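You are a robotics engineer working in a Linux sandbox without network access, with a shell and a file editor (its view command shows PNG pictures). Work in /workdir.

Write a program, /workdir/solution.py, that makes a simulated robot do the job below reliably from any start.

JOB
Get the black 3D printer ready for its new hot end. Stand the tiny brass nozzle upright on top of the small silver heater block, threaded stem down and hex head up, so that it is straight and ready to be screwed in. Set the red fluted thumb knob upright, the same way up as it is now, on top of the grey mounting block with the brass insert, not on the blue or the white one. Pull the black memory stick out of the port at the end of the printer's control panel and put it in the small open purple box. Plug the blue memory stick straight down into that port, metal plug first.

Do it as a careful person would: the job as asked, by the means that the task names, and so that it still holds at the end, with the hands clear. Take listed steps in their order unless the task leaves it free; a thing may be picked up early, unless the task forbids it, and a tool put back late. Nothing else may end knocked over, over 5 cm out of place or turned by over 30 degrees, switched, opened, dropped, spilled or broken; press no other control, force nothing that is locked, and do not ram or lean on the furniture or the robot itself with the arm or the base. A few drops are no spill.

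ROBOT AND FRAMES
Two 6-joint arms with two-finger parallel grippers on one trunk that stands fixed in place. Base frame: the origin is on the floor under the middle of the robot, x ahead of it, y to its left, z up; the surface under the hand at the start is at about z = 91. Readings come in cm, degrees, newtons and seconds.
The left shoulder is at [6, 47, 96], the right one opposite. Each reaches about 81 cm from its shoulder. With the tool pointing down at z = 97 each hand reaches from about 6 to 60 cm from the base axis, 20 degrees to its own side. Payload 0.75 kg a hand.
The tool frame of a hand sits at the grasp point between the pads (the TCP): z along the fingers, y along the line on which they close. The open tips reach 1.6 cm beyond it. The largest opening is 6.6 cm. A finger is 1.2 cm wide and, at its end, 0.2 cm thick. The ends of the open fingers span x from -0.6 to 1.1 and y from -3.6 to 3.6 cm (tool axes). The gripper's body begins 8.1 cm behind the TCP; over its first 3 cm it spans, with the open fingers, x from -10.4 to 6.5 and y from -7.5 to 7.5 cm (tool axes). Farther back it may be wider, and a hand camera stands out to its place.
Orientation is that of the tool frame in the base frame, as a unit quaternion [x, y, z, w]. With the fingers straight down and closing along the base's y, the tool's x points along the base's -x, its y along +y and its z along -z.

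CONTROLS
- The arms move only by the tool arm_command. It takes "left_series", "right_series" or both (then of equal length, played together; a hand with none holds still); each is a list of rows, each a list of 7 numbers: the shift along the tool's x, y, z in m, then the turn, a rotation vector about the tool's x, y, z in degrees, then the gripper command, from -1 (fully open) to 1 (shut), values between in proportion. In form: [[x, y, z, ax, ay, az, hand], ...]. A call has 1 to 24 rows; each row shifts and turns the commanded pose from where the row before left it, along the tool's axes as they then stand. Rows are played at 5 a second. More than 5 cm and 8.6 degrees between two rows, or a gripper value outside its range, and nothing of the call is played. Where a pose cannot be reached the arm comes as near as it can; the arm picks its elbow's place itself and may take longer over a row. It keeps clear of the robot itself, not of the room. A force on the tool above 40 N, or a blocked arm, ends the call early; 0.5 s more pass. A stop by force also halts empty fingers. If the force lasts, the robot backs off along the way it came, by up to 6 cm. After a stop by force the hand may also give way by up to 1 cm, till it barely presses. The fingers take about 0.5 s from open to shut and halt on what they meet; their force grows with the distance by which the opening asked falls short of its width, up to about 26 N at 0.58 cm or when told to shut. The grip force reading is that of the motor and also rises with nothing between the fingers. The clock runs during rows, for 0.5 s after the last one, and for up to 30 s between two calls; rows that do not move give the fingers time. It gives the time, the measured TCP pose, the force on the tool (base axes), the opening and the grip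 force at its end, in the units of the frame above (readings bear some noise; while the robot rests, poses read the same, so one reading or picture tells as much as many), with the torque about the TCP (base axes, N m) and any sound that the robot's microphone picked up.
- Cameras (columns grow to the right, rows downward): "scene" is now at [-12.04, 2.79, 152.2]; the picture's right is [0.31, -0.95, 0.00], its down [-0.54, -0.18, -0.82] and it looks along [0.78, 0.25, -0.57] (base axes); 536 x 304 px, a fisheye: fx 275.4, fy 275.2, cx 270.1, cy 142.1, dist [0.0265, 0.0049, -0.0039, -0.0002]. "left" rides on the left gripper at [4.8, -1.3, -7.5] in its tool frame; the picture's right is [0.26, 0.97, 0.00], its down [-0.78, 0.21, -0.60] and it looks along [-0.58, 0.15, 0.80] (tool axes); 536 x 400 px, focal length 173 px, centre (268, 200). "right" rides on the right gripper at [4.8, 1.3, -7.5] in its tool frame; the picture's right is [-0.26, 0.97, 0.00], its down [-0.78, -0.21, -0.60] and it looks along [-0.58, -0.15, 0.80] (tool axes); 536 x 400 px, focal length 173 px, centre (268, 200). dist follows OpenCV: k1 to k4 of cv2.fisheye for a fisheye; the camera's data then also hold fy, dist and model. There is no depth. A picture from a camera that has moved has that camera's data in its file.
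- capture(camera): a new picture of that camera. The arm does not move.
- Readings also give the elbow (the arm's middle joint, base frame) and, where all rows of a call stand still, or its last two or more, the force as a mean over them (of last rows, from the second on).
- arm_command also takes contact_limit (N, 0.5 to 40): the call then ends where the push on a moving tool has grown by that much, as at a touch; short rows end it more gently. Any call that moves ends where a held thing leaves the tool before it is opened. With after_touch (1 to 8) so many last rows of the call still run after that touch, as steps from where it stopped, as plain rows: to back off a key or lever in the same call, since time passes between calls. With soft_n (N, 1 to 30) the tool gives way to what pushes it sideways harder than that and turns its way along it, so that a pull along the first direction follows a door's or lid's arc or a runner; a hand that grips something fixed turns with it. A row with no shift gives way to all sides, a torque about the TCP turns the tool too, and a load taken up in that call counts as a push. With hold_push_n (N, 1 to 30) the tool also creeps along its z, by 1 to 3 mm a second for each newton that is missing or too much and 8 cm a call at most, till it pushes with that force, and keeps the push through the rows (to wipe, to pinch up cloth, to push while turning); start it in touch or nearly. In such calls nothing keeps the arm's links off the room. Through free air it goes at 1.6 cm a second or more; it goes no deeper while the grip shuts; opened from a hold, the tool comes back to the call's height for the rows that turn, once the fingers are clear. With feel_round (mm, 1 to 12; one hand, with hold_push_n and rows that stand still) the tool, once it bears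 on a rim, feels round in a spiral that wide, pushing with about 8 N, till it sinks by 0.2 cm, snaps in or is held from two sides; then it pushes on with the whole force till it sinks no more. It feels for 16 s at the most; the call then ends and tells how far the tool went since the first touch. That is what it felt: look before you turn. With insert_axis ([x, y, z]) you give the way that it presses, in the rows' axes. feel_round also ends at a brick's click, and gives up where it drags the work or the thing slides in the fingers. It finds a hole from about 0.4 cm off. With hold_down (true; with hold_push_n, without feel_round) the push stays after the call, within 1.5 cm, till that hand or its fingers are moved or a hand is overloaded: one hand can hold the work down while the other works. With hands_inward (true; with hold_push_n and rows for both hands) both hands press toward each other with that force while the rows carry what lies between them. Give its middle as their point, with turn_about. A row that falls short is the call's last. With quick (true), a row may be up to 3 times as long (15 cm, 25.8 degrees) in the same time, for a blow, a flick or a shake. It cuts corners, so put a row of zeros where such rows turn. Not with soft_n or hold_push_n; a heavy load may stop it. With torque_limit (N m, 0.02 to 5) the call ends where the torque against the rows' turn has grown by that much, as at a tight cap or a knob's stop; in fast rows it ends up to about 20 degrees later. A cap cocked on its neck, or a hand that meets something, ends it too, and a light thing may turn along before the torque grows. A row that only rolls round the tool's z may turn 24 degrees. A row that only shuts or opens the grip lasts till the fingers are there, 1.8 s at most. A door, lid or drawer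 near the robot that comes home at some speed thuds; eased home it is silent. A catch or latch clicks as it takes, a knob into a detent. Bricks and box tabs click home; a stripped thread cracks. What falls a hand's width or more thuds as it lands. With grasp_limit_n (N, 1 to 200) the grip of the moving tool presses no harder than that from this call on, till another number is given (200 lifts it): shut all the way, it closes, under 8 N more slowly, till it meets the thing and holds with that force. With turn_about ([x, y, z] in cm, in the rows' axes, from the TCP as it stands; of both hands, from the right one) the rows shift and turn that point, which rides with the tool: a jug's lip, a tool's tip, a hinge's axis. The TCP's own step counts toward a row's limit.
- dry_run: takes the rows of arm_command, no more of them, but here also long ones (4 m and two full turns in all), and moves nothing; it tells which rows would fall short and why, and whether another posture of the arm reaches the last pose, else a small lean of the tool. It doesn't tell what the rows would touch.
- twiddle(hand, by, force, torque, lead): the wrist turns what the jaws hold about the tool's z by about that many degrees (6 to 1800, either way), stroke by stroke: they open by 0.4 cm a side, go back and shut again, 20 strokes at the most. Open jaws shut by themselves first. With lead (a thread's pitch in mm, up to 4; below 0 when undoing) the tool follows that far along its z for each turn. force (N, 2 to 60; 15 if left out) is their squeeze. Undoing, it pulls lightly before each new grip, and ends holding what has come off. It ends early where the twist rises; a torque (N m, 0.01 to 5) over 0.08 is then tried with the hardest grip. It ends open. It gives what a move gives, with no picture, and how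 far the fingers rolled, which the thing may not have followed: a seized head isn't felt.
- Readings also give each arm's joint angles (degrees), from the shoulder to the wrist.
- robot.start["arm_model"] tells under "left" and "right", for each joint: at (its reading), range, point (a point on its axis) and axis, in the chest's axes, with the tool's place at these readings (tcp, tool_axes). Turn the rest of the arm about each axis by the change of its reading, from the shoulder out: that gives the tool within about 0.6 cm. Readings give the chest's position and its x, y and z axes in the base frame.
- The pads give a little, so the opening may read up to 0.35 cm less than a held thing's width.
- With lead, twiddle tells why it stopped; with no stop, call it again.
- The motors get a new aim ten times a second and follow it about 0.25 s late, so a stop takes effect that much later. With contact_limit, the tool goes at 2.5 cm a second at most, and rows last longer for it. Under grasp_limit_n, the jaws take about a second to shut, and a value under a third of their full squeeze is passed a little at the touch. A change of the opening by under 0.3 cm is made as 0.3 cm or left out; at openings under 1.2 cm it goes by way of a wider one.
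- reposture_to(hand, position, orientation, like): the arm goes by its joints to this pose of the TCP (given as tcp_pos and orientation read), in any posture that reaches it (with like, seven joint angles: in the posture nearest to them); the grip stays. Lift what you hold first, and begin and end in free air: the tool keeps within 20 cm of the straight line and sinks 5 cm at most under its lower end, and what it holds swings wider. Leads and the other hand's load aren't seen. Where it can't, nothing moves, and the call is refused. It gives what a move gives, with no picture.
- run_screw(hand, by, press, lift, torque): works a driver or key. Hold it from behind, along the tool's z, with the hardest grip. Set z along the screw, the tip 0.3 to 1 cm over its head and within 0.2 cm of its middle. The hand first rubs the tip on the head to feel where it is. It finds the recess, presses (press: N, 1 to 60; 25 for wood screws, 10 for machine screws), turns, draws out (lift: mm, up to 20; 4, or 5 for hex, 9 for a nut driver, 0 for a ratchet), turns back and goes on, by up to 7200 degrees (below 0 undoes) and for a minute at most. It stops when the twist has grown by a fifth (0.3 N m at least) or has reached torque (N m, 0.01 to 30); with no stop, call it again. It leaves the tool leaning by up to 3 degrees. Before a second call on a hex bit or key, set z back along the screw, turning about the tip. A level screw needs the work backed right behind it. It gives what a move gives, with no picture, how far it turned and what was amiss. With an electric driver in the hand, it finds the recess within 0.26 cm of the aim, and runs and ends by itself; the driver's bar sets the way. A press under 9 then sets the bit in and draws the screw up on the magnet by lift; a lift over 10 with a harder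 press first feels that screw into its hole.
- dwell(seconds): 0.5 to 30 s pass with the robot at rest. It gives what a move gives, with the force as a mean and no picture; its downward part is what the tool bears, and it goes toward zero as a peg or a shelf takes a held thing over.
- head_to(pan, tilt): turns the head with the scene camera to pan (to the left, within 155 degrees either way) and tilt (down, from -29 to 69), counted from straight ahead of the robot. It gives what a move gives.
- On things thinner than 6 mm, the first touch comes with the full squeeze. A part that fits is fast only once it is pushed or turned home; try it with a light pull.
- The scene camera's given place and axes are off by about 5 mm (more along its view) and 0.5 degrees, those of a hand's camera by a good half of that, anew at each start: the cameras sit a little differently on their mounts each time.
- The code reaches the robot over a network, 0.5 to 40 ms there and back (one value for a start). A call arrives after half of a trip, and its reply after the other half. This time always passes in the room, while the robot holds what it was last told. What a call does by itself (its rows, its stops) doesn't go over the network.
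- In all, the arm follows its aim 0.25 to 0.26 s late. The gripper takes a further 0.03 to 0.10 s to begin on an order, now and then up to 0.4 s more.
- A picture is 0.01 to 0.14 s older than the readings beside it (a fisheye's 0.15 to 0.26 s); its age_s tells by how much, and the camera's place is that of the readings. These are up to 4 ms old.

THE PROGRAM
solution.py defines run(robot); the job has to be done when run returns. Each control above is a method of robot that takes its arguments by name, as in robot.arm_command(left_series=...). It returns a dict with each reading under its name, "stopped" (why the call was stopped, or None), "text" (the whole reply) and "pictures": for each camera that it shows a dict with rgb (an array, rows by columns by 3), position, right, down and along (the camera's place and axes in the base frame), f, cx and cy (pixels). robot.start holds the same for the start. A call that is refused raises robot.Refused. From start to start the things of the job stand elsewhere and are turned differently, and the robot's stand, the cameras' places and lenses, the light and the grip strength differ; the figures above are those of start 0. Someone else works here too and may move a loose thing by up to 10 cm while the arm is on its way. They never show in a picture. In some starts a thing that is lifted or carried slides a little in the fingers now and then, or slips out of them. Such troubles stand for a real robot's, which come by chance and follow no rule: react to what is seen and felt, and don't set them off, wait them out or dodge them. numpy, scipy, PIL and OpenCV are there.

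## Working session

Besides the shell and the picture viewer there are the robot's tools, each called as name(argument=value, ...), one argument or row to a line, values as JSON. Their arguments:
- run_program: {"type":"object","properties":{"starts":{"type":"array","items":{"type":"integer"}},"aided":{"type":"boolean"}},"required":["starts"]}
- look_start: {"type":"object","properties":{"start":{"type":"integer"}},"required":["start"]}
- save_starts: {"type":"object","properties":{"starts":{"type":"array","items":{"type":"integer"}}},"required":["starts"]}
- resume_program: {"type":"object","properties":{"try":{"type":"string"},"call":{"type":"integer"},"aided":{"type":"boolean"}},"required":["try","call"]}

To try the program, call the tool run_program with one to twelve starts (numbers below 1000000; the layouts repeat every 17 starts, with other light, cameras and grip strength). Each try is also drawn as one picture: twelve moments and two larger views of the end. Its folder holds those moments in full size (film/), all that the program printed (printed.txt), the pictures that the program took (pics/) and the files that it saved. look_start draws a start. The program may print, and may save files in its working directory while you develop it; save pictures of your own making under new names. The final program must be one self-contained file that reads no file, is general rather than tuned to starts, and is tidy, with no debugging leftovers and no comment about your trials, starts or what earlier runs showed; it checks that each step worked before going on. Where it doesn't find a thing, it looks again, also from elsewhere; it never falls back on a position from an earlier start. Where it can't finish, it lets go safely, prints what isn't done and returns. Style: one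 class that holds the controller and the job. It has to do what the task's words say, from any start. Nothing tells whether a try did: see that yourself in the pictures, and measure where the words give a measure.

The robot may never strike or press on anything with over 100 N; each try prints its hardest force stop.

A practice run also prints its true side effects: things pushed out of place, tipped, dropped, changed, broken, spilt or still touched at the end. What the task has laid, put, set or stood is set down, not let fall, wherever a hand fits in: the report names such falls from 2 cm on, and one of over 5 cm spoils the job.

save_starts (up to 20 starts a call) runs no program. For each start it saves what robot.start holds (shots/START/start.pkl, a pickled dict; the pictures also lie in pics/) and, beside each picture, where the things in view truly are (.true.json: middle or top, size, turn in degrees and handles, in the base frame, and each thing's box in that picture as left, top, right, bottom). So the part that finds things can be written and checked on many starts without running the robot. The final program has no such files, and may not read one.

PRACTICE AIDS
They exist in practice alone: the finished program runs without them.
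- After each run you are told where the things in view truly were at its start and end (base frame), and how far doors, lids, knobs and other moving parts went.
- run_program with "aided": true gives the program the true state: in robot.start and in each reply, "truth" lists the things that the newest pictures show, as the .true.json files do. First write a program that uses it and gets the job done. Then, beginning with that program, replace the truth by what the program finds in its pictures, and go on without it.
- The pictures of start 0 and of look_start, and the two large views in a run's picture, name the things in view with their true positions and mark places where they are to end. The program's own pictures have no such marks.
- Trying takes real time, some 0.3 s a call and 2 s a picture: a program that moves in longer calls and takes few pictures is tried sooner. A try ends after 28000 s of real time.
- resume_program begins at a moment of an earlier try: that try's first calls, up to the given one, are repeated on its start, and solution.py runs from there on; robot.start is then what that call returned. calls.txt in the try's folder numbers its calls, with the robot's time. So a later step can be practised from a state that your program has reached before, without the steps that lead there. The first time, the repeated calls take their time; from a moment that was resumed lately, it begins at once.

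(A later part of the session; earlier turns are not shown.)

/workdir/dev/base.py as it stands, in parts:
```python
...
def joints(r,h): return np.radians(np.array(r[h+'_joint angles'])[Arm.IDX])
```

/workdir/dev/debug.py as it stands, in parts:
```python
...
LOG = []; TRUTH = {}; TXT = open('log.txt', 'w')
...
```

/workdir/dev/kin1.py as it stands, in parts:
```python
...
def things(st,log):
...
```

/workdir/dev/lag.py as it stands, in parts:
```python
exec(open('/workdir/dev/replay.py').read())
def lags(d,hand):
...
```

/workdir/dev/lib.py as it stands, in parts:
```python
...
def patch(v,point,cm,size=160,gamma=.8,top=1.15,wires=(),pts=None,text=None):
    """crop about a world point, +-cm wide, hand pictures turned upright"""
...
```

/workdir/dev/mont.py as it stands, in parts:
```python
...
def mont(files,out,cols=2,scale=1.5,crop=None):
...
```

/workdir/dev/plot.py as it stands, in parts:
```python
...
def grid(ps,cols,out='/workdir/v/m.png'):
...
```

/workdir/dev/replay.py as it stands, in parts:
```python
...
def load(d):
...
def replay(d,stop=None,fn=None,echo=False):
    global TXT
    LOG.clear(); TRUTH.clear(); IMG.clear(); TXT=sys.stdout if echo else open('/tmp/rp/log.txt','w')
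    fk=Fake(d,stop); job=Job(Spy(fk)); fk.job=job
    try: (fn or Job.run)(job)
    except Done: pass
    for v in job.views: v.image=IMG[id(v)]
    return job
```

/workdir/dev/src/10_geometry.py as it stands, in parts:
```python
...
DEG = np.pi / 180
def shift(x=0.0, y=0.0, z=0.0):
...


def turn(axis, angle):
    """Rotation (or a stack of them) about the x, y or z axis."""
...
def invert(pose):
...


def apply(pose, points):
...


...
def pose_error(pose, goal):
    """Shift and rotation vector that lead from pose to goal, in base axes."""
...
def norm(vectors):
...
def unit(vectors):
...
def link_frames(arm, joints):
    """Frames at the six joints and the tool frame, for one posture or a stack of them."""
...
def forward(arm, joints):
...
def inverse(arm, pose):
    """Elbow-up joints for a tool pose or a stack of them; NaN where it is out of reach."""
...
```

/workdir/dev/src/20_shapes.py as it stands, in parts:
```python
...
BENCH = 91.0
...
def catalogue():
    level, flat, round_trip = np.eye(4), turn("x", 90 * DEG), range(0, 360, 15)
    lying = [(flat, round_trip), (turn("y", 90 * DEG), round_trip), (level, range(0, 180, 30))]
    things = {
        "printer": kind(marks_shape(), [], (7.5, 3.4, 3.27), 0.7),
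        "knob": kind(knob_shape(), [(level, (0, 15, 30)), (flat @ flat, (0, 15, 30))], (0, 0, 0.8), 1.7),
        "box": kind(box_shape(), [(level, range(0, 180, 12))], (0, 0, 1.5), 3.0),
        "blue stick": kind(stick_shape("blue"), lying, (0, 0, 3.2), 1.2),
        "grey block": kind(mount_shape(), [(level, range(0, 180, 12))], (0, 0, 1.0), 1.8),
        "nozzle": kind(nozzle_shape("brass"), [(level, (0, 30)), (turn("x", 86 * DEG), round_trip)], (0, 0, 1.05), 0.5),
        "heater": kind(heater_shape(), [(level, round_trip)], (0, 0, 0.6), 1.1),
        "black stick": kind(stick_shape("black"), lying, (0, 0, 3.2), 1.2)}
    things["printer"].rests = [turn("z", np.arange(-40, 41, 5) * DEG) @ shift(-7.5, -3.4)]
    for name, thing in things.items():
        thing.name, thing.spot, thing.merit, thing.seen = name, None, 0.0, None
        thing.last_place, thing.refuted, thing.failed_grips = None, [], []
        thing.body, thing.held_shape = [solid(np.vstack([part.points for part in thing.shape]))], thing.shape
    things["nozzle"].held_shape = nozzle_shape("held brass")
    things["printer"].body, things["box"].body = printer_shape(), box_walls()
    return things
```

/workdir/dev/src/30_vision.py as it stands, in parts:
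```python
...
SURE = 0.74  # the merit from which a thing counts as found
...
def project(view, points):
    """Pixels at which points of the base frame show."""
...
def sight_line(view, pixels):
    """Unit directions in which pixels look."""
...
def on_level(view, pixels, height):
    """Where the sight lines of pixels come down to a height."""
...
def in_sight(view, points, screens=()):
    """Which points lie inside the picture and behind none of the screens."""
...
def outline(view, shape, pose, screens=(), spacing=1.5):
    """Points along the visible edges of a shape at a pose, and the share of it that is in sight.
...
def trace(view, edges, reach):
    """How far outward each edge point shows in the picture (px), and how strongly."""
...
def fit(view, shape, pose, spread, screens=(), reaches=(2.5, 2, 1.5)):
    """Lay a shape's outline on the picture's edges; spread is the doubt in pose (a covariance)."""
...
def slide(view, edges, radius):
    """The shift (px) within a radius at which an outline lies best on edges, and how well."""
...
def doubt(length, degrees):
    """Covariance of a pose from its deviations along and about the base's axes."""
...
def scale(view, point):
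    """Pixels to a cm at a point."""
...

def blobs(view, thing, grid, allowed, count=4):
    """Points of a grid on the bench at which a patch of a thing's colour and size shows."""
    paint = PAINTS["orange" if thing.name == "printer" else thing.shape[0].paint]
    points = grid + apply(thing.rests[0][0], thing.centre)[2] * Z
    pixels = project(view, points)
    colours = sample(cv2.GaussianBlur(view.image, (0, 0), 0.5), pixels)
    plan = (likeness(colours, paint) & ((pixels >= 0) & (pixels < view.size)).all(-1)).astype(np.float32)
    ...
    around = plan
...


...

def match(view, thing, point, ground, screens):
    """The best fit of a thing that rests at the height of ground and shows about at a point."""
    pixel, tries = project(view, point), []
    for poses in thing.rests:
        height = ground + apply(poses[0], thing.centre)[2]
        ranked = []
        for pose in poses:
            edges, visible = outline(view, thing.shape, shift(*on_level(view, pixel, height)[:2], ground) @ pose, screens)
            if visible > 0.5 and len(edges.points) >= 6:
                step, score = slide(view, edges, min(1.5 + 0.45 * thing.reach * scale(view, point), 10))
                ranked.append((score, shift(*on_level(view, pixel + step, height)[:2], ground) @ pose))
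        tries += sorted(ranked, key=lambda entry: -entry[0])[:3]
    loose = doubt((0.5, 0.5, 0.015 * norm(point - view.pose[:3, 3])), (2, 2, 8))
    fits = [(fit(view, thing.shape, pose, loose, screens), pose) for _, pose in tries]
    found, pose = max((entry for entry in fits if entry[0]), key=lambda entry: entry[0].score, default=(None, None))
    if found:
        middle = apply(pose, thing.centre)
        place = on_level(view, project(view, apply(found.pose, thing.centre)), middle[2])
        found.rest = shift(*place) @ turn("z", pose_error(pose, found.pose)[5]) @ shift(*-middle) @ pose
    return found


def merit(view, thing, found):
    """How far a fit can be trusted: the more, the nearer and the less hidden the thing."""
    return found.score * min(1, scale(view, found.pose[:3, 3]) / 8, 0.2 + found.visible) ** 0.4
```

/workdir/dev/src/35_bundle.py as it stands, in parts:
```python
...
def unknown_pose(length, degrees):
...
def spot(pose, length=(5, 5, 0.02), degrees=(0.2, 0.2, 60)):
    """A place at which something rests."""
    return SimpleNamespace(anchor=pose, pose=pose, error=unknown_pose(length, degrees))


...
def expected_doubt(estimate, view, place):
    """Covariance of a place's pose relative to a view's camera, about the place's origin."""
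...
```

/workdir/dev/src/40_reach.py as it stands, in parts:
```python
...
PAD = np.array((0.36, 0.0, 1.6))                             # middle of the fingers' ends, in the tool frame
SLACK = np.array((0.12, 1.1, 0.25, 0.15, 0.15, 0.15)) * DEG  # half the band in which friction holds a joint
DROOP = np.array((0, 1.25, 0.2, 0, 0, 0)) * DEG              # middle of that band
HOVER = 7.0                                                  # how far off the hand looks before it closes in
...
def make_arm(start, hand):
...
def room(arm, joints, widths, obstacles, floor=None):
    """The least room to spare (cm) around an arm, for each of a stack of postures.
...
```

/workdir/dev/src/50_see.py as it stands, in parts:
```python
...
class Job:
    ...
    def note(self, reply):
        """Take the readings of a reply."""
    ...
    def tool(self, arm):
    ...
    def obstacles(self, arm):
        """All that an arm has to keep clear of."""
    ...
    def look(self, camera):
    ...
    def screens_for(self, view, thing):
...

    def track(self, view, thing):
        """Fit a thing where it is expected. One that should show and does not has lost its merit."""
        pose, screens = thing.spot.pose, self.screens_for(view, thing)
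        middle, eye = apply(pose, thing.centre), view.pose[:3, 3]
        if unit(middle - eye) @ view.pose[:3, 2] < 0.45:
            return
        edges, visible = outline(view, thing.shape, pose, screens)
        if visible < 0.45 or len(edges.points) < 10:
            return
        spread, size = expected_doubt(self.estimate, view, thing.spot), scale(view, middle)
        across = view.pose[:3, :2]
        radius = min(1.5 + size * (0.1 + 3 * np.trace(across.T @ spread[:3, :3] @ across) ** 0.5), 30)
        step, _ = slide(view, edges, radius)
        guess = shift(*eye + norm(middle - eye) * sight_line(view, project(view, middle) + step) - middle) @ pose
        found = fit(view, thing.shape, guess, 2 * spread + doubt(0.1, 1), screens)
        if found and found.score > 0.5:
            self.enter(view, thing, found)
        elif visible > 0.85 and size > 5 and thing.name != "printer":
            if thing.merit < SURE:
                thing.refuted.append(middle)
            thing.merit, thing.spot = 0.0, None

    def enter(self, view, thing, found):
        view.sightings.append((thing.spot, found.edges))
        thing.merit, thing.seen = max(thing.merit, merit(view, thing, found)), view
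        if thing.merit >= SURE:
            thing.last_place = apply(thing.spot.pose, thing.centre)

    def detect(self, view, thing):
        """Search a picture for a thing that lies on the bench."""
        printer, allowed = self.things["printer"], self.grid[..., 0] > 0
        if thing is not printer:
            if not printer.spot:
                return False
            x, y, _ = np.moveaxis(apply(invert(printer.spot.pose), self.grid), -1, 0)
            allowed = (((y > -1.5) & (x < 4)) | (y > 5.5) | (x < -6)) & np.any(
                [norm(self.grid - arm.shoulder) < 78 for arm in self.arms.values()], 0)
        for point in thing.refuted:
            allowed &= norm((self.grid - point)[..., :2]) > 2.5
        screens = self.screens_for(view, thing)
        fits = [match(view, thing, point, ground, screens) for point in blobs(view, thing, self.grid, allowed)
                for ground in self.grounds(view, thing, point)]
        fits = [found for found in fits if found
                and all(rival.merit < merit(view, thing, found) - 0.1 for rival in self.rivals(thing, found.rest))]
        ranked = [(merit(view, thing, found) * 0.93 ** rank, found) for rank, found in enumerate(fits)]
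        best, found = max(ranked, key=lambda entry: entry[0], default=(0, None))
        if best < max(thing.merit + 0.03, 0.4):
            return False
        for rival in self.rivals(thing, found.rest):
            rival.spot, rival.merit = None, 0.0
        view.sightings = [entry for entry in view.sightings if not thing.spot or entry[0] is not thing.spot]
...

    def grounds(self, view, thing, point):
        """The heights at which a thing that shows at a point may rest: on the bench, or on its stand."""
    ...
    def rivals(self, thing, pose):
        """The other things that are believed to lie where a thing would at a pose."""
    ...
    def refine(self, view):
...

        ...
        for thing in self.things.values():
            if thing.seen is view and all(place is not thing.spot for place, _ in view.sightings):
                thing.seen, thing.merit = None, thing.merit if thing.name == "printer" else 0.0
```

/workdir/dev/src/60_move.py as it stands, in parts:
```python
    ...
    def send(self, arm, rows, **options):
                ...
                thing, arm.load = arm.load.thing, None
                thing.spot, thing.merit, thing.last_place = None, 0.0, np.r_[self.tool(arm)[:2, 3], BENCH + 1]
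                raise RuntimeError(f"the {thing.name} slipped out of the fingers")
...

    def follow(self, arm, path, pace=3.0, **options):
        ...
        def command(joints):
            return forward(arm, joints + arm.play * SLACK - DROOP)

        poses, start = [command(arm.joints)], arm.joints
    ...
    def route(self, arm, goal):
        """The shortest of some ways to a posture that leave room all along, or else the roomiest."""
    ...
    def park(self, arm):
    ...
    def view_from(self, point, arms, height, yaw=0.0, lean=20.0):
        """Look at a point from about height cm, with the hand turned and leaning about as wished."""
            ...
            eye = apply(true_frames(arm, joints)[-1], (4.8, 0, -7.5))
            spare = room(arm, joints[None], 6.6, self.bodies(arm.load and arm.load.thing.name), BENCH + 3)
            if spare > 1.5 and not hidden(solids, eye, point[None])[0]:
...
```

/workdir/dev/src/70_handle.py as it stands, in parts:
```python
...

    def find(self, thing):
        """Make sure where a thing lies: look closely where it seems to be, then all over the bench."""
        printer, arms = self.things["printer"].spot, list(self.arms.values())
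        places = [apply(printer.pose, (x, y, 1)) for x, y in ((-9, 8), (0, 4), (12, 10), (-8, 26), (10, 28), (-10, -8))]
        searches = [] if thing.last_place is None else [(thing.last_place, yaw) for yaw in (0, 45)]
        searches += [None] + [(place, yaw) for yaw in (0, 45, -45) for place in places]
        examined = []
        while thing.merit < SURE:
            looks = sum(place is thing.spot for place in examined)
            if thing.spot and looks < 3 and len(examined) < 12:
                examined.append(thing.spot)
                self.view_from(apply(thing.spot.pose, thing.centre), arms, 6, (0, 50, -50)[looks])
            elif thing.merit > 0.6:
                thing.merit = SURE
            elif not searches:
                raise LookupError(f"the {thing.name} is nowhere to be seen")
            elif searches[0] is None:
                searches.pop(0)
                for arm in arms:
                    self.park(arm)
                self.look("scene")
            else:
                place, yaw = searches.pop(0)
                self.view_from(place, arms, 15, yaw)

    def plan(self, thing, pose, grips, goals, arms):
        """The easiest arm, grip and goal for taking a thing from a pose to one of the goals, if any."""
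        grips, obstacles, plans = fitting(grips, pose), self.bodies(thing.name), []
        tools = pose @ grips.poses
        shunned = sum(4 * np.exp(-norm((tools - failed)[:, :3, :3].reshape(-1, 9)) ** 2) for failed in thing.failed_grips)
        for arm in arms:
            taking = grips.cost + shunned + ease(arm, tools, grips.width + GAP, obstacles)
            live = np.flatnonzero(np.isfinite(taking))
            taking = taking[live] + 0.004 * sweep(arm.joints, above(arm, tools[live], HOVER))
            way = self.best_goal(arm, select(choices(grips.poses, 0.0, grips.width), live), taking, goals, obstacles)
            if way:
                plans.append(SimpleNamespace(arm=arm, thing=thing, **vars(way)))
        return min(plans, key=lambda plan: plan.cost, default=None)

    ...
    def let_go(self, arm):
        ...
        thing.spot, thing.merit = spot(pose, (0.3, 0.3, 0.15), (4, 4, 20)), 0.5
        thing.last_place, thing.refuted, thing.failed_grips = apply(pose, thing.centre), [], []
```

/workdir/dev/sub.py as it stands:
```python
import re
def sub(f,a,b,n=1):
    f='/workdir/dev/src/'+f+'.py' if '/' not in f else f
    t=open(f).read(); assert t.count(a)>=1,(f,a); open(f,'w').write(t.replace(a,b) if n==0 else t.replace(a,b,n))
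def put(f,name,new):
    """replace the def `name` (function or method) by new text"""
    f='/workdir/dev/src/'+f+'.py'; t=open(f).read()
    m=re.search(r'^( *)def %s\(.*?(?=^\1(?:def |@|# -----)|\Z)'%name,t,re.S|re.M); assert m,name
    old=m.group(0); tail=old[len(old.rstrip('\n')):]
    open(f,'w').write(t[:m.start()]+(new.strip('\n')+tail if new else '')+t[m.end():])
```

run_program(
  starts=[8,0],
  aided=true,
)

```text
start 8: the program ran to its end; ended at 96 s after 59 calls; force stops 0; side effects: none; picture: runs/008_start8/film.png
truly, at the start (base frame, cm): brass nozzle middle [38.4, 2.4, 92.0], turned 74.0 degrees; heater block middle [50.1, 13.0, 91.5], turned 78.0 degrees; red fluted knob middle [35.3, 25.4, 92.0], turned 14.0 degrees; grey mounting block middle [55.0, 10.5, 92.0], turned 92.0 degrees; black memory stick middle [46.0, -9.6, 99.1], turned -180.0 degrees; purple project box middle [39.2, -5.4, 92.3], turned -178.0 degrees; blue memory stick middle [45.4, 22.1, 91.4], turned 70.0 degrees; printer one stick port top [46.0, -9.6, 96.5], turned 180.0 degrees; printer one back right levelling wheel middle [48.2, -50.7, 98.0], turned to 0.0 degrees (shut -180.0, open 180.0); printer two power button middle [18.3, -72.1, 102.8], slid to -0.0 (shut 0.0, open 0.2); printer one front right levelling wheel middle [48.2, -25.3, 98.0], turned to 0.0 degrees (shut -180.0, open 180.0); printer one print head middle [61.1, -36.9, 122.7], slid to 0.0 (shut -13.0, open 14.0); printer one bed middle [61.0, -38.0, 100.1], slid to 0.0 (shut -9.0, open 7.0); printer one gantry middle [67.9, -39.0, 123.1], slid to 16.0 (shut 0.0, open 36.0); blank memory stick middle [58.0, 42.0, 93.6], turned 90.0 degrees
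truly, at the end (base frame, cm): heater block middle [50.1, 13.0, 91.5], turned 78.0 degrees; red fluted knob middle [55.2, 10.4, 94.0], turned -22.0 degrees; grey mounting block middle [55.0, 10.5, 92.0], turned 92.0 degrees; black memory stick middle [46.0, -9.6, 99.1], turned -180.0 degrees; purple project box middle [39.2, -5.4, 92.3], turned -178.0 degrees; blue memory stick middle [45.4, 22.1, 91.4], turned 70.0 degrees; printer one stick port top [46.0, -9.6, 96.5], turned 180.0 degrees; blue mounting block middle [71.0, 14.5, 92.0], turned 98.0 degrees; printer one start button middle [57.5, -7.1, 94.7], slid to -0.0 (shut 0.0, open 0.2); printer one mode dial middle [63.0, -7.2, 95.5], turned to -0.0 degrees (shut 0.0, open 240.0); white mounting block middle [71.0, 21.0, 92.0], turned 106.0 degrees; bed sponge middle [75.7, 25.5, 92.6]; printer one power button middle [77.8, -6.6, 94.3], slid to -0.0 (shut 0.0, open 0.2); white fluted knob middle [70.2, 35.4, 92.4], turned 77.0 degrees; printer two power button middle [18.3, -72.1, 102.8], slid to -0.0 (shut 0.0, open 0.2); printer one back right levelling wheel middle [48.2, -50.7, 98.0], turned to 0.0 degrees (shut -180.0, open 180.0)
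truly, parts that move: printer one back right levelling wheel turns from -180 (shut) to 180 (open) degrees: 0 at the start, 0 to 0 on the way, 0 at the end; printer two power button slides from 0 (shut) to 2 (open) mm: -0 at the start, -0 to -0 on the way, -0 at the end; printer one front right levelling wheel turns from -180 (shut) to 180 (open) degrees: 0 at the start, 0 to 0 on the way, 0 at the end; printer one print head slides from -130 (shut) to 140 (open) mm: 0 at the start, 0 to 0 on the way, 0 at the end; printer one bed slides from -90 (shut) to 70 (open) mm: 0 at the start, 0 to 0 on the way, 0 at the end; printer one gantry slides from 0 (shut) to 360 (open) mm: 160 at the start, 160 to 160 on the way, 160 at the end; printer two mode dial turns from 0 (shut) to 240 (open) degrees: -0 at the start, -0 to -0 on the way, -0 at the end; printer two start button slides from 0 (shut) to 2 (open) mm: -0 at the start, -0 to -0 on the way, -0 at the end
nozzle True
knob True
calls 59 pics 19 clock 96 real 142 cpu 10

start 0: the program ran to its end; ended at 60 s after 28 calls; force stops 0; side effects: none; picture: runs/008_start0/film.png
truly, at the start (base frame, cm): brass nozzle middle [47.7, -7.4, 92.0], turned -176.0 degrees; heater block middle [46.8, 13.8, 91.5], turned 157.0 degrees; red fluted knob middle [42.8, 5.7, 92.0], turned -165.0 degrees; grey mounting block middle [54.8, 23.9, 92.0], turned -87.0 degrees; black memory stick middle [46.0, -9.6, 99.1], turned -180.0 degrees; purple project box middle [32.8, 1.3, 92.3], turned -17.0 degrees; blue memory stick middle [45.4, 22.1, 91.4], turned 70.0 degrees; printer one stick port top [46.0, -9.6, 96.5], turned 180.0 degrees; printer one back right levelling wheel middle [48.2, -50.7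, 98.0], turned to 0.0 degrees (shut -180.0, open 180.0); printer two power button middle [18.3, -72.1, 102.8], slid to -0.0 (shut 0.0, open 0.2); printer one print head middle [61.1, -36.9, 122.7], slid to 0.0 (shut -13.0, open 14.0); printer one front right levelling wheel middle [48.2, -25.3, 98.0], turned to 0.0 degrees (shut -180.0, open 180.0); printer one bed middle [61.0, -38.0, 100.1], slid to 0.0 (shut -9.0, open 7.0); printer one gantry middle [67.9, -39.0, 123.1], slid to 16.0 (shut 0.0, open 36.0); blank memory stick middle [58.0, 42.0, 93.6], turned 90.0 degrees
truly, at the end (base frame, cm): heater block middle [46.8, 13.8, 91.5], turned 157.0 degrees; red fluted knob middle [42.8, 5.7, 92.0], turned -165.0 degrees; grey mounting block middle [54.8, 23.9, 92.0], turned -87.0 degrees; black memory stick middle [46.0, -9.6, 99.1], turned -180.0 degrees; purple project box middle [32.8, 1.3, 92.3], turned -17.0 degrees; blue memory stick middle [45.4, 22.1, 91.4], turned 70.0 degrees; printer one stick port top [46.0, -9.6, 96.5], turned 180.0 degrees; printer one stop button middle [53.5, -6.3, 94.1], slid to -0.0 (shut 0.0, open 0.2); printer one start button middle [57.5, -7.1, 94.7], slid to -0.0 (shut 0.0, open 0.2); printer one mode dial middle [63.0, -7.2, 95.5], turned to -0.0 degrees (shut 0.0, open 240.0); printer one front right levelling wheel middle [48.2, -25.3, 98.0], turned to 0.0 degrees (shut -180.0, open 180.0); blue mounting block middle [71.0, 14.5, 92.0], turned 98.0 degrees; printer one front left levelling wheel middle [73.8, -25.3, 98.0], turned to 0.0 degrees (shut -180.0, open 180.0); blank memory stick middle [58.0, 42.0, 93.6], turned 90.0 degrees; printer one bed middle [61.0, -38.0, 100.1], slid to 0.0 (shut -9.0, open 7.0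); white mounting block middle [71.0, 21.0, 92.0], turned 106.0 degrees
truly, parts that move: printer one back right levelling wheel turns from -180 (shut) to 180 (open) degrees: 0 at the start, 0 to 0 on the way, 0 at the end; printer two power button slides from 0 (shut) to 2 (open) mm: -0 at the start, -0 to -0 on the way, -0 at the end; printer one print head slides from -130 (shut) to 140 (open) mm: 0 at the start, 0 to 0 on the way, 0 at the end; printer one front right levelling wheel turns from -180 (shut) to 180 (open) degrees: 0 at the start, 0 to 0 on the way, 0 at the end; printer one bed slides from -90 (shut) to 70 (open) mm: 0 at the start, 0 to 0 on the way, 0 at the end; printer one gantry slides from 0 (shut) to 360 (open) mm: 160 at the start, 160 to 160 on the way, 160 at the end; printer two mode dial turns from 0 (shut) to 240 (open) degrees: -0 at the start, -0 to -0 on the way, -0 at the end; printer two start button slides from 0 (shut) to 2 (open) mm: -0 at the start, -0 to -0 on the way, -0 at the end
Traceback (most recent call last):
  File "solution.py", line 1530, in run
    (globals().get('experiment') or Job.run)(job)
    ~~~~~~~~~~~~~~~~~~~~~~~~~~~~~~~~~~~~~~~~^^^^^
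  File "solution.py", line 1463, in run
    self.stand(self.things[name])
    ~~~~~~~~~~^^^^^^^^^^^^^^^^^^^
  File "solution.py", line 1457, in stand
    arm = self.fetch(thing, grips_of(thing.name), goals_now, list(self.arms.values()))
  File "solution.py", line 1309, in fetch
    self.find(thing)
    ~~~~~~~~~^^^^^^^
  File "solution.py", line 1501, in g
    r = f(self, *a, **k)
  File "solution.py", line 1226, in find
    self.view_from(apply(thing.spot.pose, thing.centre), arms, 6, (0, 50, -50)[looks])
    ~~~~~~~~~~~~~~^^^^^^^^^^^^^^^^^^^^^^^^^^^^^^^^^^^^^^^^^^^^^^^^^^^^^^^^^^^^^^^^^^^^
  File "solution.py", line 1205, in view_from
    self.park(self.other(arm))
    ~~~~~~~~~^^^^^^^^^^^^^^^^^
  File "solution.py", line 1186, in park
    raise RuntimeError("the arm cannot withdraw")
RuntimeError: the arm cannot withdraw
calls 28 pics 15 clock 60 real 89 cpu 12
```

```bash
cd /workdir; grep -v '^ ' runs/008_start8/log.txt | sed -n '/plan nozzle/,/put: .*94.0/p' | grep -v view | cut -c1-150; echo; sed -n '/plan nozzle/,/Trace/p' runs/008_start0/log.txt | cut -c1-200; ls runs/008_start0/pics | grep png | tail -n 7 | tr '\n' ' '
```

```text
[16] plan nozzle left 0.7 z [ 0.17 -0.17 -0.97] xz -0.2 -> [ 0.18 -0.17 -0.97]
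[17] open 1.95 tip [ 51.85  22.2  105.69] F [-3.6  1.6  1. ] w 1.97
[18] travelled left [-0.02 -0.37  0.7  -0.02 -0.56  0.05]
[22] settled [-0.03  0.1  -1.24  1.35  0.77  0.03] tip [38.84  2.49 93.02] F [ 2.2 -1.4  5.8] w 1.97
[23] sank 1.51 of 1.24 tip [38.7   2.58 91.51] F [-7.5  8.6  0.4] w 1.97 None
[24] open 0.00 tip [38.71  2.57 91.5 ] F [-4.3  5.8  2.1] w 0.68
[26] travelled left [ 0.08  0.91 -1.08 -0.21  0.61 -0.32]
[27] load sup 0.66 strain 1 slid [ 0.01  0.05 -0.01 -0.68  0.05  0.26] err [ 0.25  0.41 -0.1 ] tilt 0.6 1
[29] load sup 0.74 strain 0 slid [ 0.    0.02 -0.01 -0.15  0.21 -0.04] err [ 0.3   0.4  -0.08] tilt 2.7 3
[32] settled [-0.15  0.07 -1.06  0.62  1.   -0.21] tip [50.49 13.2  93.62] F [-4.7  3.3 -0.1] w 0.68
[33] sank 0.55 of 0.96 tip [50.39 13.31 93.08] F [-5.6  3.   1.5] w 0.68 None
[34] sank 0.17 of 0.20 tip [50.4  13.31 92.91] F [-2.2  3.3  3.9] w 0.68 None
[35] sank 0.28 of 0.20 tip [50.4  13.36 92.63] F [-5.8  4.3  1. ] w 0.68 None
[36] sank 0.05 of 0.20 tip [50.37 13.36 92.57] F [-10.8   7.8   0.7] w 0.68 None
[37] open 1.95 tip [50.34 13.32 92.6 ] F [-6.4  4.7 -1.8] w 2.01
[39] put: nozzle c[50.1, 13.1, 93.1] tilt 0 yaw 77.0 z[92.1, 94.1] heater c[50.1, 13.0, 91.5] tilt 0 yaw 78.0 z[91.0, 92.1] knob c[35.3, 25.4, 92.0] t
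[39] plan knob left 1.3 z [ 0.4  -0.24 -0.88] xz -0.5 -> [ 0.18 -0.43 -0.88]
[40] open 5.10 tip [50.99 13.06 98.9 ] F [ 9.9 -8.   4.6] w 5.10
[41] travelled left [-0.32 -0.92 -0.31 -0.1  -0.01  0.17]
[45] settled [ 0.01  0.06 -0.93  1.07  1.16  0.32] tip [35.6  25.56 92.36] F [-8.2  4.7 -0.4] w 5.10
[46] sank 0.87 of 0.93 tip [35.55 25.63 91.5 ] F [-5.1  2.9  2.3] w 5.10 None
[47] open 0.00 tip [35.52 25.64 91.46] F [-5.6  3.7  0.4] w 3.64
[49] travelled left [-0.2   1.44 -1.18  0.55  0.3  -0.1 ]
[50] load sup 0.78 strain 1 slid [ 0.02  0.03 -0.   -0.09 -0.29  0.18] err [0.29 0.34 0.01] tilt 0.6 1
[52] load sup 0.82 strain 1 slid [-0.   -0.02 -0.01 -0.28 -0.4  -0.09] err [ 0.19  0.45 -0.05] tilt 2.3 2
[54] settled [-0.11  0.02 -1.39  1.11  1.04  0.11] tip [55.41 10.78 94.81] F [-7.8  5.8  0.6] w 3.64
[55] sank 1.13 of 1.29 tip [55.45 10.7  93.68] F [-21.2  13.4  -5.3] w 3.64 None
[56] sank 0.02 of 0.20 tip [55.45 10.68 93.66] F [-12.4   7.6   0. ] w 3.64 None
[57] open 5.10 tip [55.48 10.68 93.59] F [12.1 -7.3  4.8] w 5.13
[59] put: nozzle c[50.1, 13.1, 93.1] tilt 0 yaw 77.0 z[92.1, 94.1] heater c[50.1, 13.0, 91.5] tilt 0 yaw 78.0 z[91.0, 92.1] knob c[55.2, 10.4, 94.0] t

021_left.png 023_left.png 026_scene.png 029_right.png 031_right.png 033_right.png 036_left.png 
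```

```bash
cd /workdir; grep -v '^ ' runs/008_start0/log.txt | sed -n '5,22p' | cut -c1-220; python3 dev/mont.py runs/008_start0 3 1.0 - 023 029 031 033 036 016
```

```text
[5] travelled right [ 0.1   0.79 -0.21  0.69 -0.06  0.25]
[6] view right  prin*0.64[ 0.01 -1.47] knob*0.89[-0.57 -1.47 -0.06] box-0.78 blue-0.69 grey-0.71 nozz*0.55[ 0.17 -1.37 -0.61] heat*0.54[ 0.06 -1.35  0.07]
[7] travelled right [-0.26  0.6  -0.38  0.14  0.72 -0.13]
[8] view right  prin*0.64[ 0.61 -0.98] knob*0.89[ 0.21 -1.38 -0.1 ] box*0.84[ 0.33 -0.78  0.04] blue*0.69[ 0.66 -0.64  0.06] grey*0.73[ 0.8  -0.7   0.01] nozz-0.55 heat*0.64[ 0.53 -0.86  0.05]
[11] travelled left [ 0.74  2.01 -1.05 -0.96  1.34  0.22]
[12] view left  prin*0.81[-0.08  0.3 ] knob*0.93[-0.5   0.19 -0.19] box-0.84 blue-0.69 grey*0.73[0.03 0.97 0.01] nozz*0.42[26.95 30.32 -0.61] heat*0.70[-0.33  0.42  0.09]
[13] travelled left [-0.   -1.    1.29  0.3  -1.51 -0.27]
[14] view left  prin-0.81 knob*0.93[-0.22 -0.28 -0.25] box-0.84 blue*0.77[0.13 0.16 0.07] grey*0.79[0.26 0.27 0.01] nozz-0.42 heat*0.70[-0.04 -0.15  0.1 ]
[15] travelled left [-0.32  0.75 -0.5   0.22  0.57  0.14]
[16] view left  prin-0.81 knob*0.83[ 0.21 -0.57  0.  ] box*0.84[ 0.12 -0.4   0.09] blue-0.77 nozz-0.42 heat*0.74[ 0.32 -0.51  0.12]
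[16] find nozzle 0.42
[17] travelled left [ 0.09  0.6  -0.53 -0.09  0.18  0.08]
[18] view left  prin-0.81 knob-0.83 box-0.84 blue-0.77 heat-0.74
[20] view scene  prin*0.81[ 0.4  -0.47] knob*0.83[ 0.26 -0.43  0.02] box*0.84[ 0.15 -0.37  0.07] blue*0.77[ 0.5  -0.21  0.06] grey*0.66[ 0.78 -0.22  0.  ] heat*0.74[ 0.32 -0.46  0.09]
[21] travelled right [-0.94  1.69 -0.86  1.67  0.44 -1.3 ]
[22] view right  prin-0.81 knob*0.87[ 0.04 -0.38  0.03] box*0.93[-0.09 -0.31  0.08] blue*0.77[ 0.33 -0.21  0.06] grey*0.69[ 0.49 -0.28  0.  ] heat*0.74[ 0.1  -0.48  0.1 ]
[23] travelled right [ 0.1  -0.41  1.   -0.05 -0.36  0.21]
[24] view right  prin*0.81[ 0.1  -0.39] knob*0.87[ 0.06 -0.31  0.03] box*0.93[-0.06 -0.23  0.07] blue-0.77 grey-0.69 heat-0.74
```

View /workdir/v/m.png

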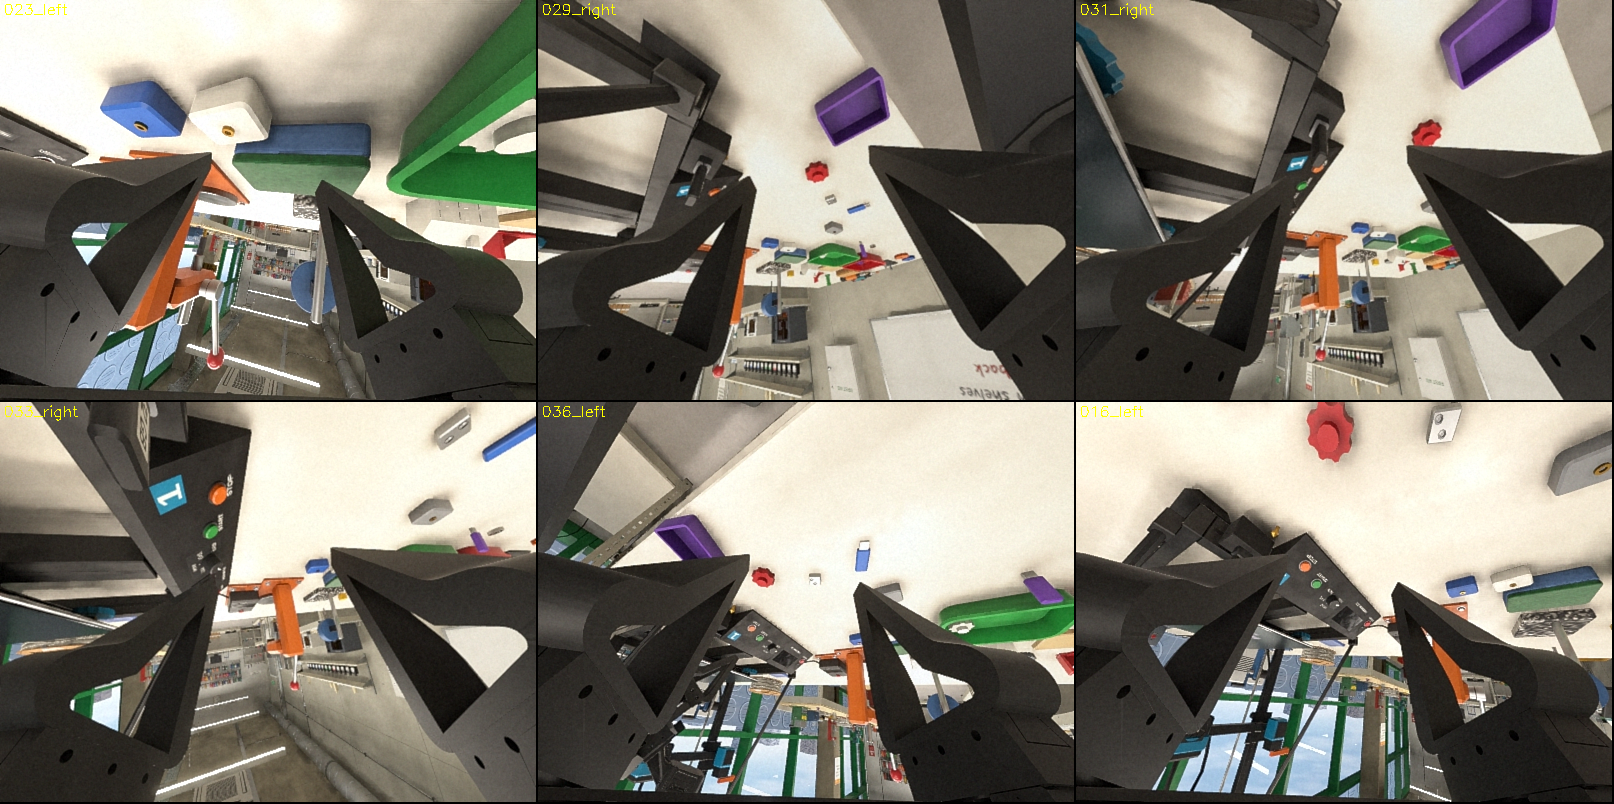

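```bash
cd /workdir; cat > /tmp/t.py <<'E'
__name__='x'; exec(open('/workdir/dev/lag.py').read())
R=[]
for d in ('007_start8','007_start0','008_start8','008_start0','006_start5','006_start9'):
    st,log=load('runs/'+d)
    for h in ('left','right'):
        arm=make_arm(st,h); o=lags('runs/'+d,h); print(d,h,'first lag',o[0][4],o[0][2][:3]) if d in('008_start0','006_start5') else 0
        for i,n,dc,dq,lag,tau,s in o:
            q=inverse(arm,tool(log[i-1][2],h)); fr=link_frames(arm,q); r=lambda k:norm((fr[k][:3,3]-arm.shoulder)[:2])*(1 if k>2 else np.sign(q[1]))
            R.append((r(2),r(4),r(6),*dq,*lag))
R=np.array(R); arm_=.25*R[:,0]+.45*R[:,1]+.3*R[:,2]
for j in range(6):
  for sg in (1,-1):
    k=sg*R[:,3+j]>1.5
    if j in(1,2):
        print('joint',j,'dir',sg,' '.join('%d:%.2f±%.2f(%d)'%(a,R[m,9+j].mean(),R[m,9+j].std(),m.sum()) for a in range(0,55,10) for m in [k&(arm_>=a)&(arm_<a+10)] if m.any()))
    else: print('joint',j,'dir',sg,'%.2f±%.2f'%(R[k,9+j].mean(),R[k,9+j].std()))
E
python3 /tmp/t.py
cat > /tmp/t2.py <<'E'
exec(open('/workdir/dev/replay.py').read())
_e=Job.track
def tr(s,v,th):
    m=th.merit; sp=th.spot; _e(s,v,th)
    if th.spot is None: print('LOST',len(LOG),th.name,m); LL.append((v,th,sp.pose))
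Job.track=tr; LL=[]
job=replay('/workdir/runs/008_start0',17); ims=[]
for v,th,p in LL:
    f=fit(v,th.shape,p,doubt(.3,2),job.screens_for(v,th),(6,3,1.5))
    ims.append(patch(v,apply(p,th.centre),th.reach*2.5,250,wires=[(th.shape,p)],pts=f.edges.pixels,text='%.2f %.2f'%(f.support,f.score)))
for v in job.views[4:]:
    th=job.things['nozzle']; pt=np.array([47.7,-7.4,92]); 
    if in_sight(v,pt[None])[0]:
        f=match(v,th,pt,BENCH,job.screens_for(v,th))
        ims.append(patch(v,pt,2.5,250,pts=f and f.edges.pixels,text=f and '%.2f %.2f v%.1f z%.1f'%(f.support,f.score,f.visible,f.rest[2,2])))
mont(ims,'/workdir/v/m.png',5,1)
E
python3 /tmp/t2.py
```

```text
008_start0 left first lag [-0.02  0.22 -0.17 -0.69  0.2  -0.16] [ 33.05 -48.64  58.85]
008_start0 right first lag [-0.34  0.81 -0.38 -0.23  0.06  0.01] [ 14.38 -21.13  26.68]
006_start5 left first lag [-0.01  0.57 -0.58  0.11  0.11  0.01] [-14.34 -21.39  28.21]
006_start5 right first lag [-0.93 -0.05 -0.04  0.47 -0.06 -0.82] [-20.13 -27.63  34.72]
joint 0 dir 1 0.08±0.44
joint 0 dir -1 0.11±0.49
joint 1 dir 1 20:-0.82±0.04(5) 30:-0.16±0.25(5) 40:-0.13±0.48(33) 50:0.80±0.39(3)
joint 1 dir -1 0:0.21±0.31(19) 20:0.89±0.12(5) 30:1.42±0.41(9) 40:2.12±0.23(12) 50:-0.12±0.00(1)
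joint 2 dir 1 0:-0.17±0.19(19) 20:-0.19±0.12(5) 30:-0.24±0.27(9) 40:-0.35±0.44(20) 50:-0.76±0.11(4)
joint 2 dir -1 20:0.69±0.19(4) 30:0.37±0.33(5) 40:-0.01±0.67(42) 50:-1.07±1.06(4)
joint 3 dir 1 -0.35±0.45
joint 3 dir -1 -0.11±0.39
joint 4 dir 1 -0.01±0.35
joint 4 dir -1 0.40±0.37
joint 5 dir 1 -0.07±0.50
joint 5 dir -1 0.10±0.48
LOST 12 nozzle 0.5533473109268536
LOST 16 grey block 0.7861200899057933
```

View /workdir/v/m.png

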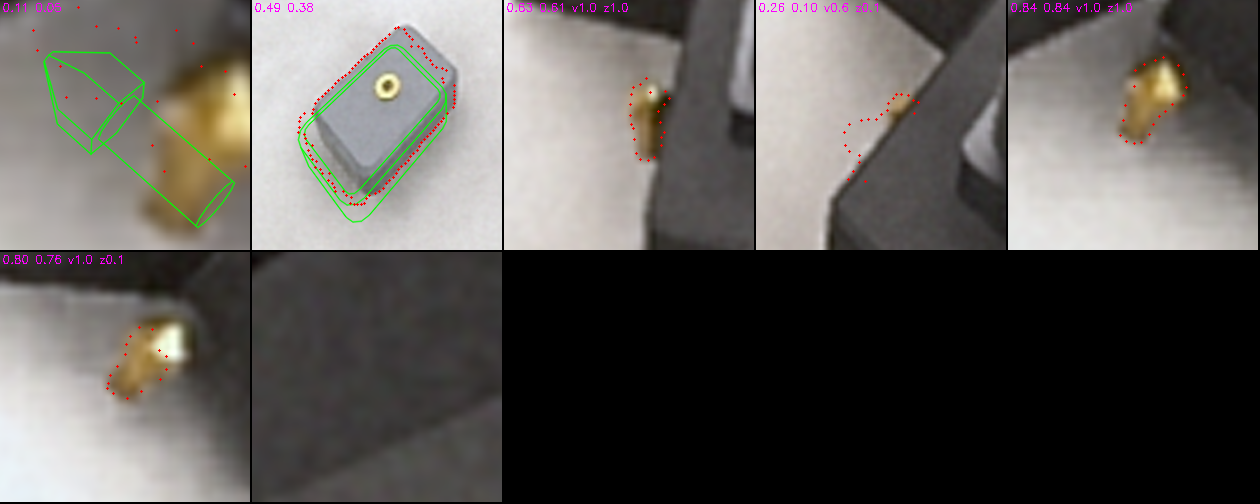

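```bash
cd /workdir; python3 - <<'E'
exec(open('/workdir/dev/sub.py').read())
sub('20_shapes',"thing.last_place, thing.refuted, thing.failed_grips = None, [], []","thing.last_place, thing.tumbled, thing.refuted, thing.failed_grips = None, False, [], []")
put('30_vision','match','''
def match(view, thing, point, ground, screens):
    """The best fit of a thing that rests at the height of ground and shows about at a point.

    Unless it has tumbled, its usual way of resting is favoured.
    """
    pixel, fits = project(view, point), []
    loose = doubt((0.5, 0.5, 0.015 * norm(point - view.pose[:3, 3])), (2, 2, 8))
    for poses in thing.rests:
        height, ranked = ground + apply(poses[0], thing.centre)[2], []
        for pose in poses:
            start = shift(*on_level(view, pixel, height)[:2], ground) @ pose
            edges, visible = outline(view, thing.shape, start, screens)
            if visible > 0.5 and len(edges.points) >= 6:
                step, score = slide(view, edges, min(1.5 + 0.45 * thing.reach * scale(view, point), 10))
                ranked.append((score, shift(*on_level(view, pixel + step, height)[:2], ground) @ pose))
        for _, pose in sorted(ranked, key=lambda entry: -entry[0])[:3]:
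            found = fit(view, thing.shape, pose, loose, screens)
            if found:
                place = on_level(view, project(view, apply(found.pose, thing.centre)), height)
                found.rest = (shift(*place) @ turn("z", pose_error(pose, found.pose)[5])
                              @ shift(*-apply(pose, thing.centre)) @ pose)
                found.score *= 1 if thing.tumbled or poses is thing.rests[0] else 0.78
                fits.append(found)
    return max(fits, key=lambda found: found.score, default=None)
''')
sub('30_vision','allowed, count=4)','allowed, count=5)')
put('50_see','track','''
    def track(self, view, thing):
        """Fit a thing where it is expected. One that should show there and does not is forgotten."""
        pose, screens = thing.spot.pose, self.screens_for(view, thing)
        middle, eye = apply(pose, thing.centre), view.pose[:3, 3]
        if unit(middle - eye) @ view.pose[:3, 2] < 0.45:
            return
        edges, visible = outline(view, thing.shape, pose, screens)
        if visible < 0.45 or len(edges.points) < 10:
            return
        spread, size = expected_doubt(self.estimate, view, thing.spot), scale(view, middle)
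        across = view.pose[:3, :2]
        radius = min(1.5 + size * (0.15 + 3 * np.trace(across.T @ spread[:3, :3] @ across) ** 0.5), 30)
        step, _ = slide(view, edges, radius)
        guess = shift(*eye + norm(middle - eye) * sight_line(view, project(view, middle) + step) - middle) @ pose
        found = fit(view, thing.shape, guess, 2 * spread + doubt(0.1, 1), screens)
        clear = visible > 0.85 and size > 5 and thing.name != "printer"
        if not found or found.score < 0.5:
            if clear:
                self.forget(thing)
            return
        if clear and size > 1.3 * thing.spot.checked_at and found.score < 0.9:
            thing.spot.checked_at = size
            other = match(view, thing, apply(found.pose, thing.centre), thing.spot.ground, screens)
            if other and other.score > found.score + 0.08:
                self.adopt(view, thing, other)
                return
        self.enter(view, thing, found)

    def forget(self, thing):
        for view in self.views:
            view.sightings = [entry for entry in view.sightings if entry[0] is None or entry[0] is not thing.spot]
        thing.spot, thing.merit = None, 0.0

    def adopt(self, view, thing, found):
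        """Believe from now on that a thing rests where it was matched."""
        for one in [thing] + self.rivals(thing, found.rest):
            self.forget(one)
        thing.spot = spot(found.rest)
        thing.spot.checked_at = scale(view, found.rest[:3, 3])
        thing.spot.ground = apply(found.rest, thing.body[0].points)[:, 2].min()
        self.enter(view, thing, found)
''')
sub('35_bundle','''    """A place at which something rests."""
    return SimpleNamespace(anchor=pose, pose=pose, error=unknown_pose(length, degrees))''','''    """A place at which something rests; checked_at is the scale at which other ways to rest were last tried."""
    return SimpleNamespace(anchor=pose, pose=pose, error=unknown_pose(length, degrees), checked_at=np.inf)''')
put('50_see','detect','''
    def detect(self, view, thing):
        """Search a picture for a thing that lies on the bench."""
        printer, allowed = self.things["printer"], self.grid[..., 0] > 0
        if thing is not printer:
            if not printer.spot:
                return False
            x, y, _ = np.moveaxis(apply(invert(printer.spot.pose), self.grid), -1, 0)
            allowed = (((y > -1.5) & (x < 4)) | (y > 5.5) | (x < -6)) & np.any(
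                [norm(self.grid - arm.shoulder) < 76 for arm in self.arms.values()], 0)
        screens, best, bar = self.screens_for(view, thing), None, max(thing.merit + 0.03, 0.4)
        for rank, point in enumerate(blobs(view, thing, self.grid, allowed)):
            for found in filter(None, (match(view, thing, point, ground, screens)
                                       for ground in self.grounds(view, thing, point))):
                found.score *= 0.7 ** any(norm((found.rest[:3, 3] - place)[:2]) < 2.5 for place in thing.refuted)
                worth = merit(view, thing, found)
                if worth * 0.95 ** rank > bar and all(one.merit < worth - 0.1 for one in self.rivals(thing, found.rest)):
                    best, bar = found, worth * 0.95 ** rank
        if best:
            self.adopt(view, thing, best)
        return bool(best)
''')
sub('50_see','''            if thing.seen is view and all(place is not thing.spot for place, _ in view.sightings):
                thing.seen, thing.merit = None, thing.merit if thing.name == "printer" else 0.0
''','''            if thing.spot and thing.seen is view and all(place is not thing.spot for place, _ in view.sightings):
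                thing.seen = None
                if thing.name != "printer":
                    self.forget(thing)
''')
sub('60_move','''            return forward(arm, joints + arm.play * SLACK - DROOP)
''','''            bearing = 1 + np.multiply.outer(radius_of(arm, joints) / 55 - 1, (0, 1.2, 0, 0, 0, 0))
            return forward(arm, joints + bearing * (arm.play * SLACK - DROOP))
''')
sub('60_move',"thing.spot, thing.merit, thing.last_place = None, 0.0, np.r_[self.tool(arm)[:2, 3], BENCH + 1]","thing.spot, thing.merit, thing.tumbled = None, 0.0, True\n                thing.last_place = np.r_[self.tool(arm)[:2, 3], BENCH + 1]")
sub('60_move',"arm.load.thing.name), BENCH + 3)","arm.load.thing.name), BENCH + 5)")
put('40_reach','raised','''
def radius_of(arm, joints):
    return norm((forward(arm, joints)[..., :3, 3] - arm.shoulder)[..., :2])


def raised(arm, joints, height):
    """Readings with the hand lifted by the shoulder alone, which near the bench is straight up."""
    return joints - np.multiply.outer(height / radius_of(arm, joints), (0, 1, 0, 0, 0, 0))
''')
sub('40_reach',"(0.12, 1.1, 0.25,","(0.12, 1.15, 0.25,"); sub('40_reach',"(0, 1.25, 0.2,","(0, 0.95, 0.0,")
put('70_handle','find','''
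    def find(self, thing):
        """Make sure where a thing lies: look closely where it seems to be, then all over the bench."""
        if thing.merit >= SURE:
            return
        examined = []
        for wanted in self.search(thing):
            while thing.spot and wanted < thing.merit < SURE and len(examined) < 15:
                place, middle = thing.spot, apply(thing.spot.pose, thing.centre)
                looks = sum(norm(middle - point) < 2.5 for point in examined)
                if looks >= 3 and thing.merit > 0.6:
                    thing.merit = SURE
                elif looks < 3:
                    examined.append(middle)
                    self.view_from(middle, self.arms.values(), 8, (0, 50, -50)[looks])
                if thing.merit < SURE and (looks >= 3 or not thing.spot):
                    thing.refuted.append(place.pose[:3, 3])
                    self.forget(thing)
            if thing.merit >= SURE:
                return
        raise LookupError(f"the {thing.name} is nowhere to be seen")

    def search(self, thing):
        """Look from one place after another. Yields the merit from which a find is worth a closer look."""
        yield 0.48
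        if thing.last_place is not None:
            for yaw in (0, 45):
                self.view_from(thing.last_place, self.arms.values(), 15, yaw)
                yield 0.55
        for arm in self.arms.values():
            self.park(arm)
        self.look("scene")
        yield 0.55
        places = ((1, 4), (-9, 8), (12, 10), (-8, 26), (10, 28), (-10, -8))
        for yaw, (x, y), arm in itertools.product((0, 45, -45), places, self.arms.values()):
            self.view_from(apply(self.things["printer"].spot.pose, (x, y, 1)), [arm], 14, yaw)
            yield 0.55 if yaw == 0 else 0.4
''')
sub('70_handle','''thing.last_place, thing.refuted, thing.failed_grips = apply(pose, thing.centre), [], []''','''thing.last_place, thing.tumbled, thing.refuted, thing.failed_grips = apply(pose, thing.centre), True, [], []''')
E
cat > /tmp/t2.py <<'E'
exec(open('/workdir/dev/replay.py').read())
for d in ('008_start0','006_start5','006_start9'):
    job=replay('/workdir/runs/'+d,16,Job.survey); print(''.join(l[:215]+'\n' for l in open('/tmp/rp/log.txt').read().split('\n') if 'view' in l and l[1:3] in('12','14','16')))
st,log=load('runs/008_start0'); job=replay('/workdir/runs/008_start0',16,Job.survey); job.note([r for n,k,r in log if n!='capture'][-1]); print([(n,r.get('stopped')) for n,k,r in log[-3:]])
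for a in job.arms.values(): print(a.hand,a.joints/DEG,room(a,a.joints[None],6.6,job.obstacles(a),BENCH+1.5),room(a,a.home[None],6.6,job.obstacles(a),BENCH+1.5),job.route(a,a.home) is not None)
E
python3 /tmp/t2.py
```

```text
[12] view left  prin*0.81[ 0.18 -0.27] knob*0.95[ 0.14 -0.17  0.  ] box-0.88 blue-0.68 grey*0.74[ 0.33 -0.07  0.  ] nozz*0.73[ 0.07 -0.21  0.01] heat*0.78[ 0.22 -0.15  0.04]
[14] view left F prin-0.81 knob*0.95[ 0.13 -0.14 -0.01] box*0.88[ 0.08 -0.1   0.01] blue*0.81[ 0.27 -0.06  0.06] grey*0.79[ 0.3 -0.1  0. ] nozz*0.73[ 0.06 -0.15  0.01] heat*0.78[ 0.19 -0.14  0.04]
[16] view left  prin*0.81[ 0.13 -0.34] knob*0.95[ 0.12 -0.27 -0.02] box*0.88[ 0.06 -0.23  0.01] blue*0.81[ 0.23 -0.24  0.06] grey*0.79[ 0.23 -0.28  0.01] nozz-0.73 heat*0.78[ 0.17 -0.29  0.04]


[12] view left  prin*0.70[-0.12  0.06] knob-0.80 box*0.84[-0.26 -0.02 -0.  ] blue-0.68 grey*0.86[ 0.03 -0.03  0.  ] nozz*0.98[-0.04  0.07 -0.01]
[14] view left F prin-0.70 knob*0.88[-0.09  0.18  0.  ] box-0.84 blue*0.84[0.05 0.14 0.05] grey*0.86[-0.12 -0.04  0.  ] nozz*0.98[-0.18  0.03 -0.01] heat*0.55[-0.81  0.3   0.05]
[16] view left  prin-0.70 knob-0.88 box*0.84[-0.17  0.12 -0.  ] blue-0.84 grey*0.86[ 0.05 -0.05  0.01] nozz*0.98[-0.03  0.04  0.  ] heat*0.70[-0.15  0.13  0.03]

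[('capture', None), ('arm_command', None), ('capture', None)]
left [-41.48   4.55  87.81  -2.58  69.96   5.05] [2.32] [2.32] True
right [ 48.13  35.8   55.18 -14.05  51.32  27.25] [2.32] [2.32] False
```

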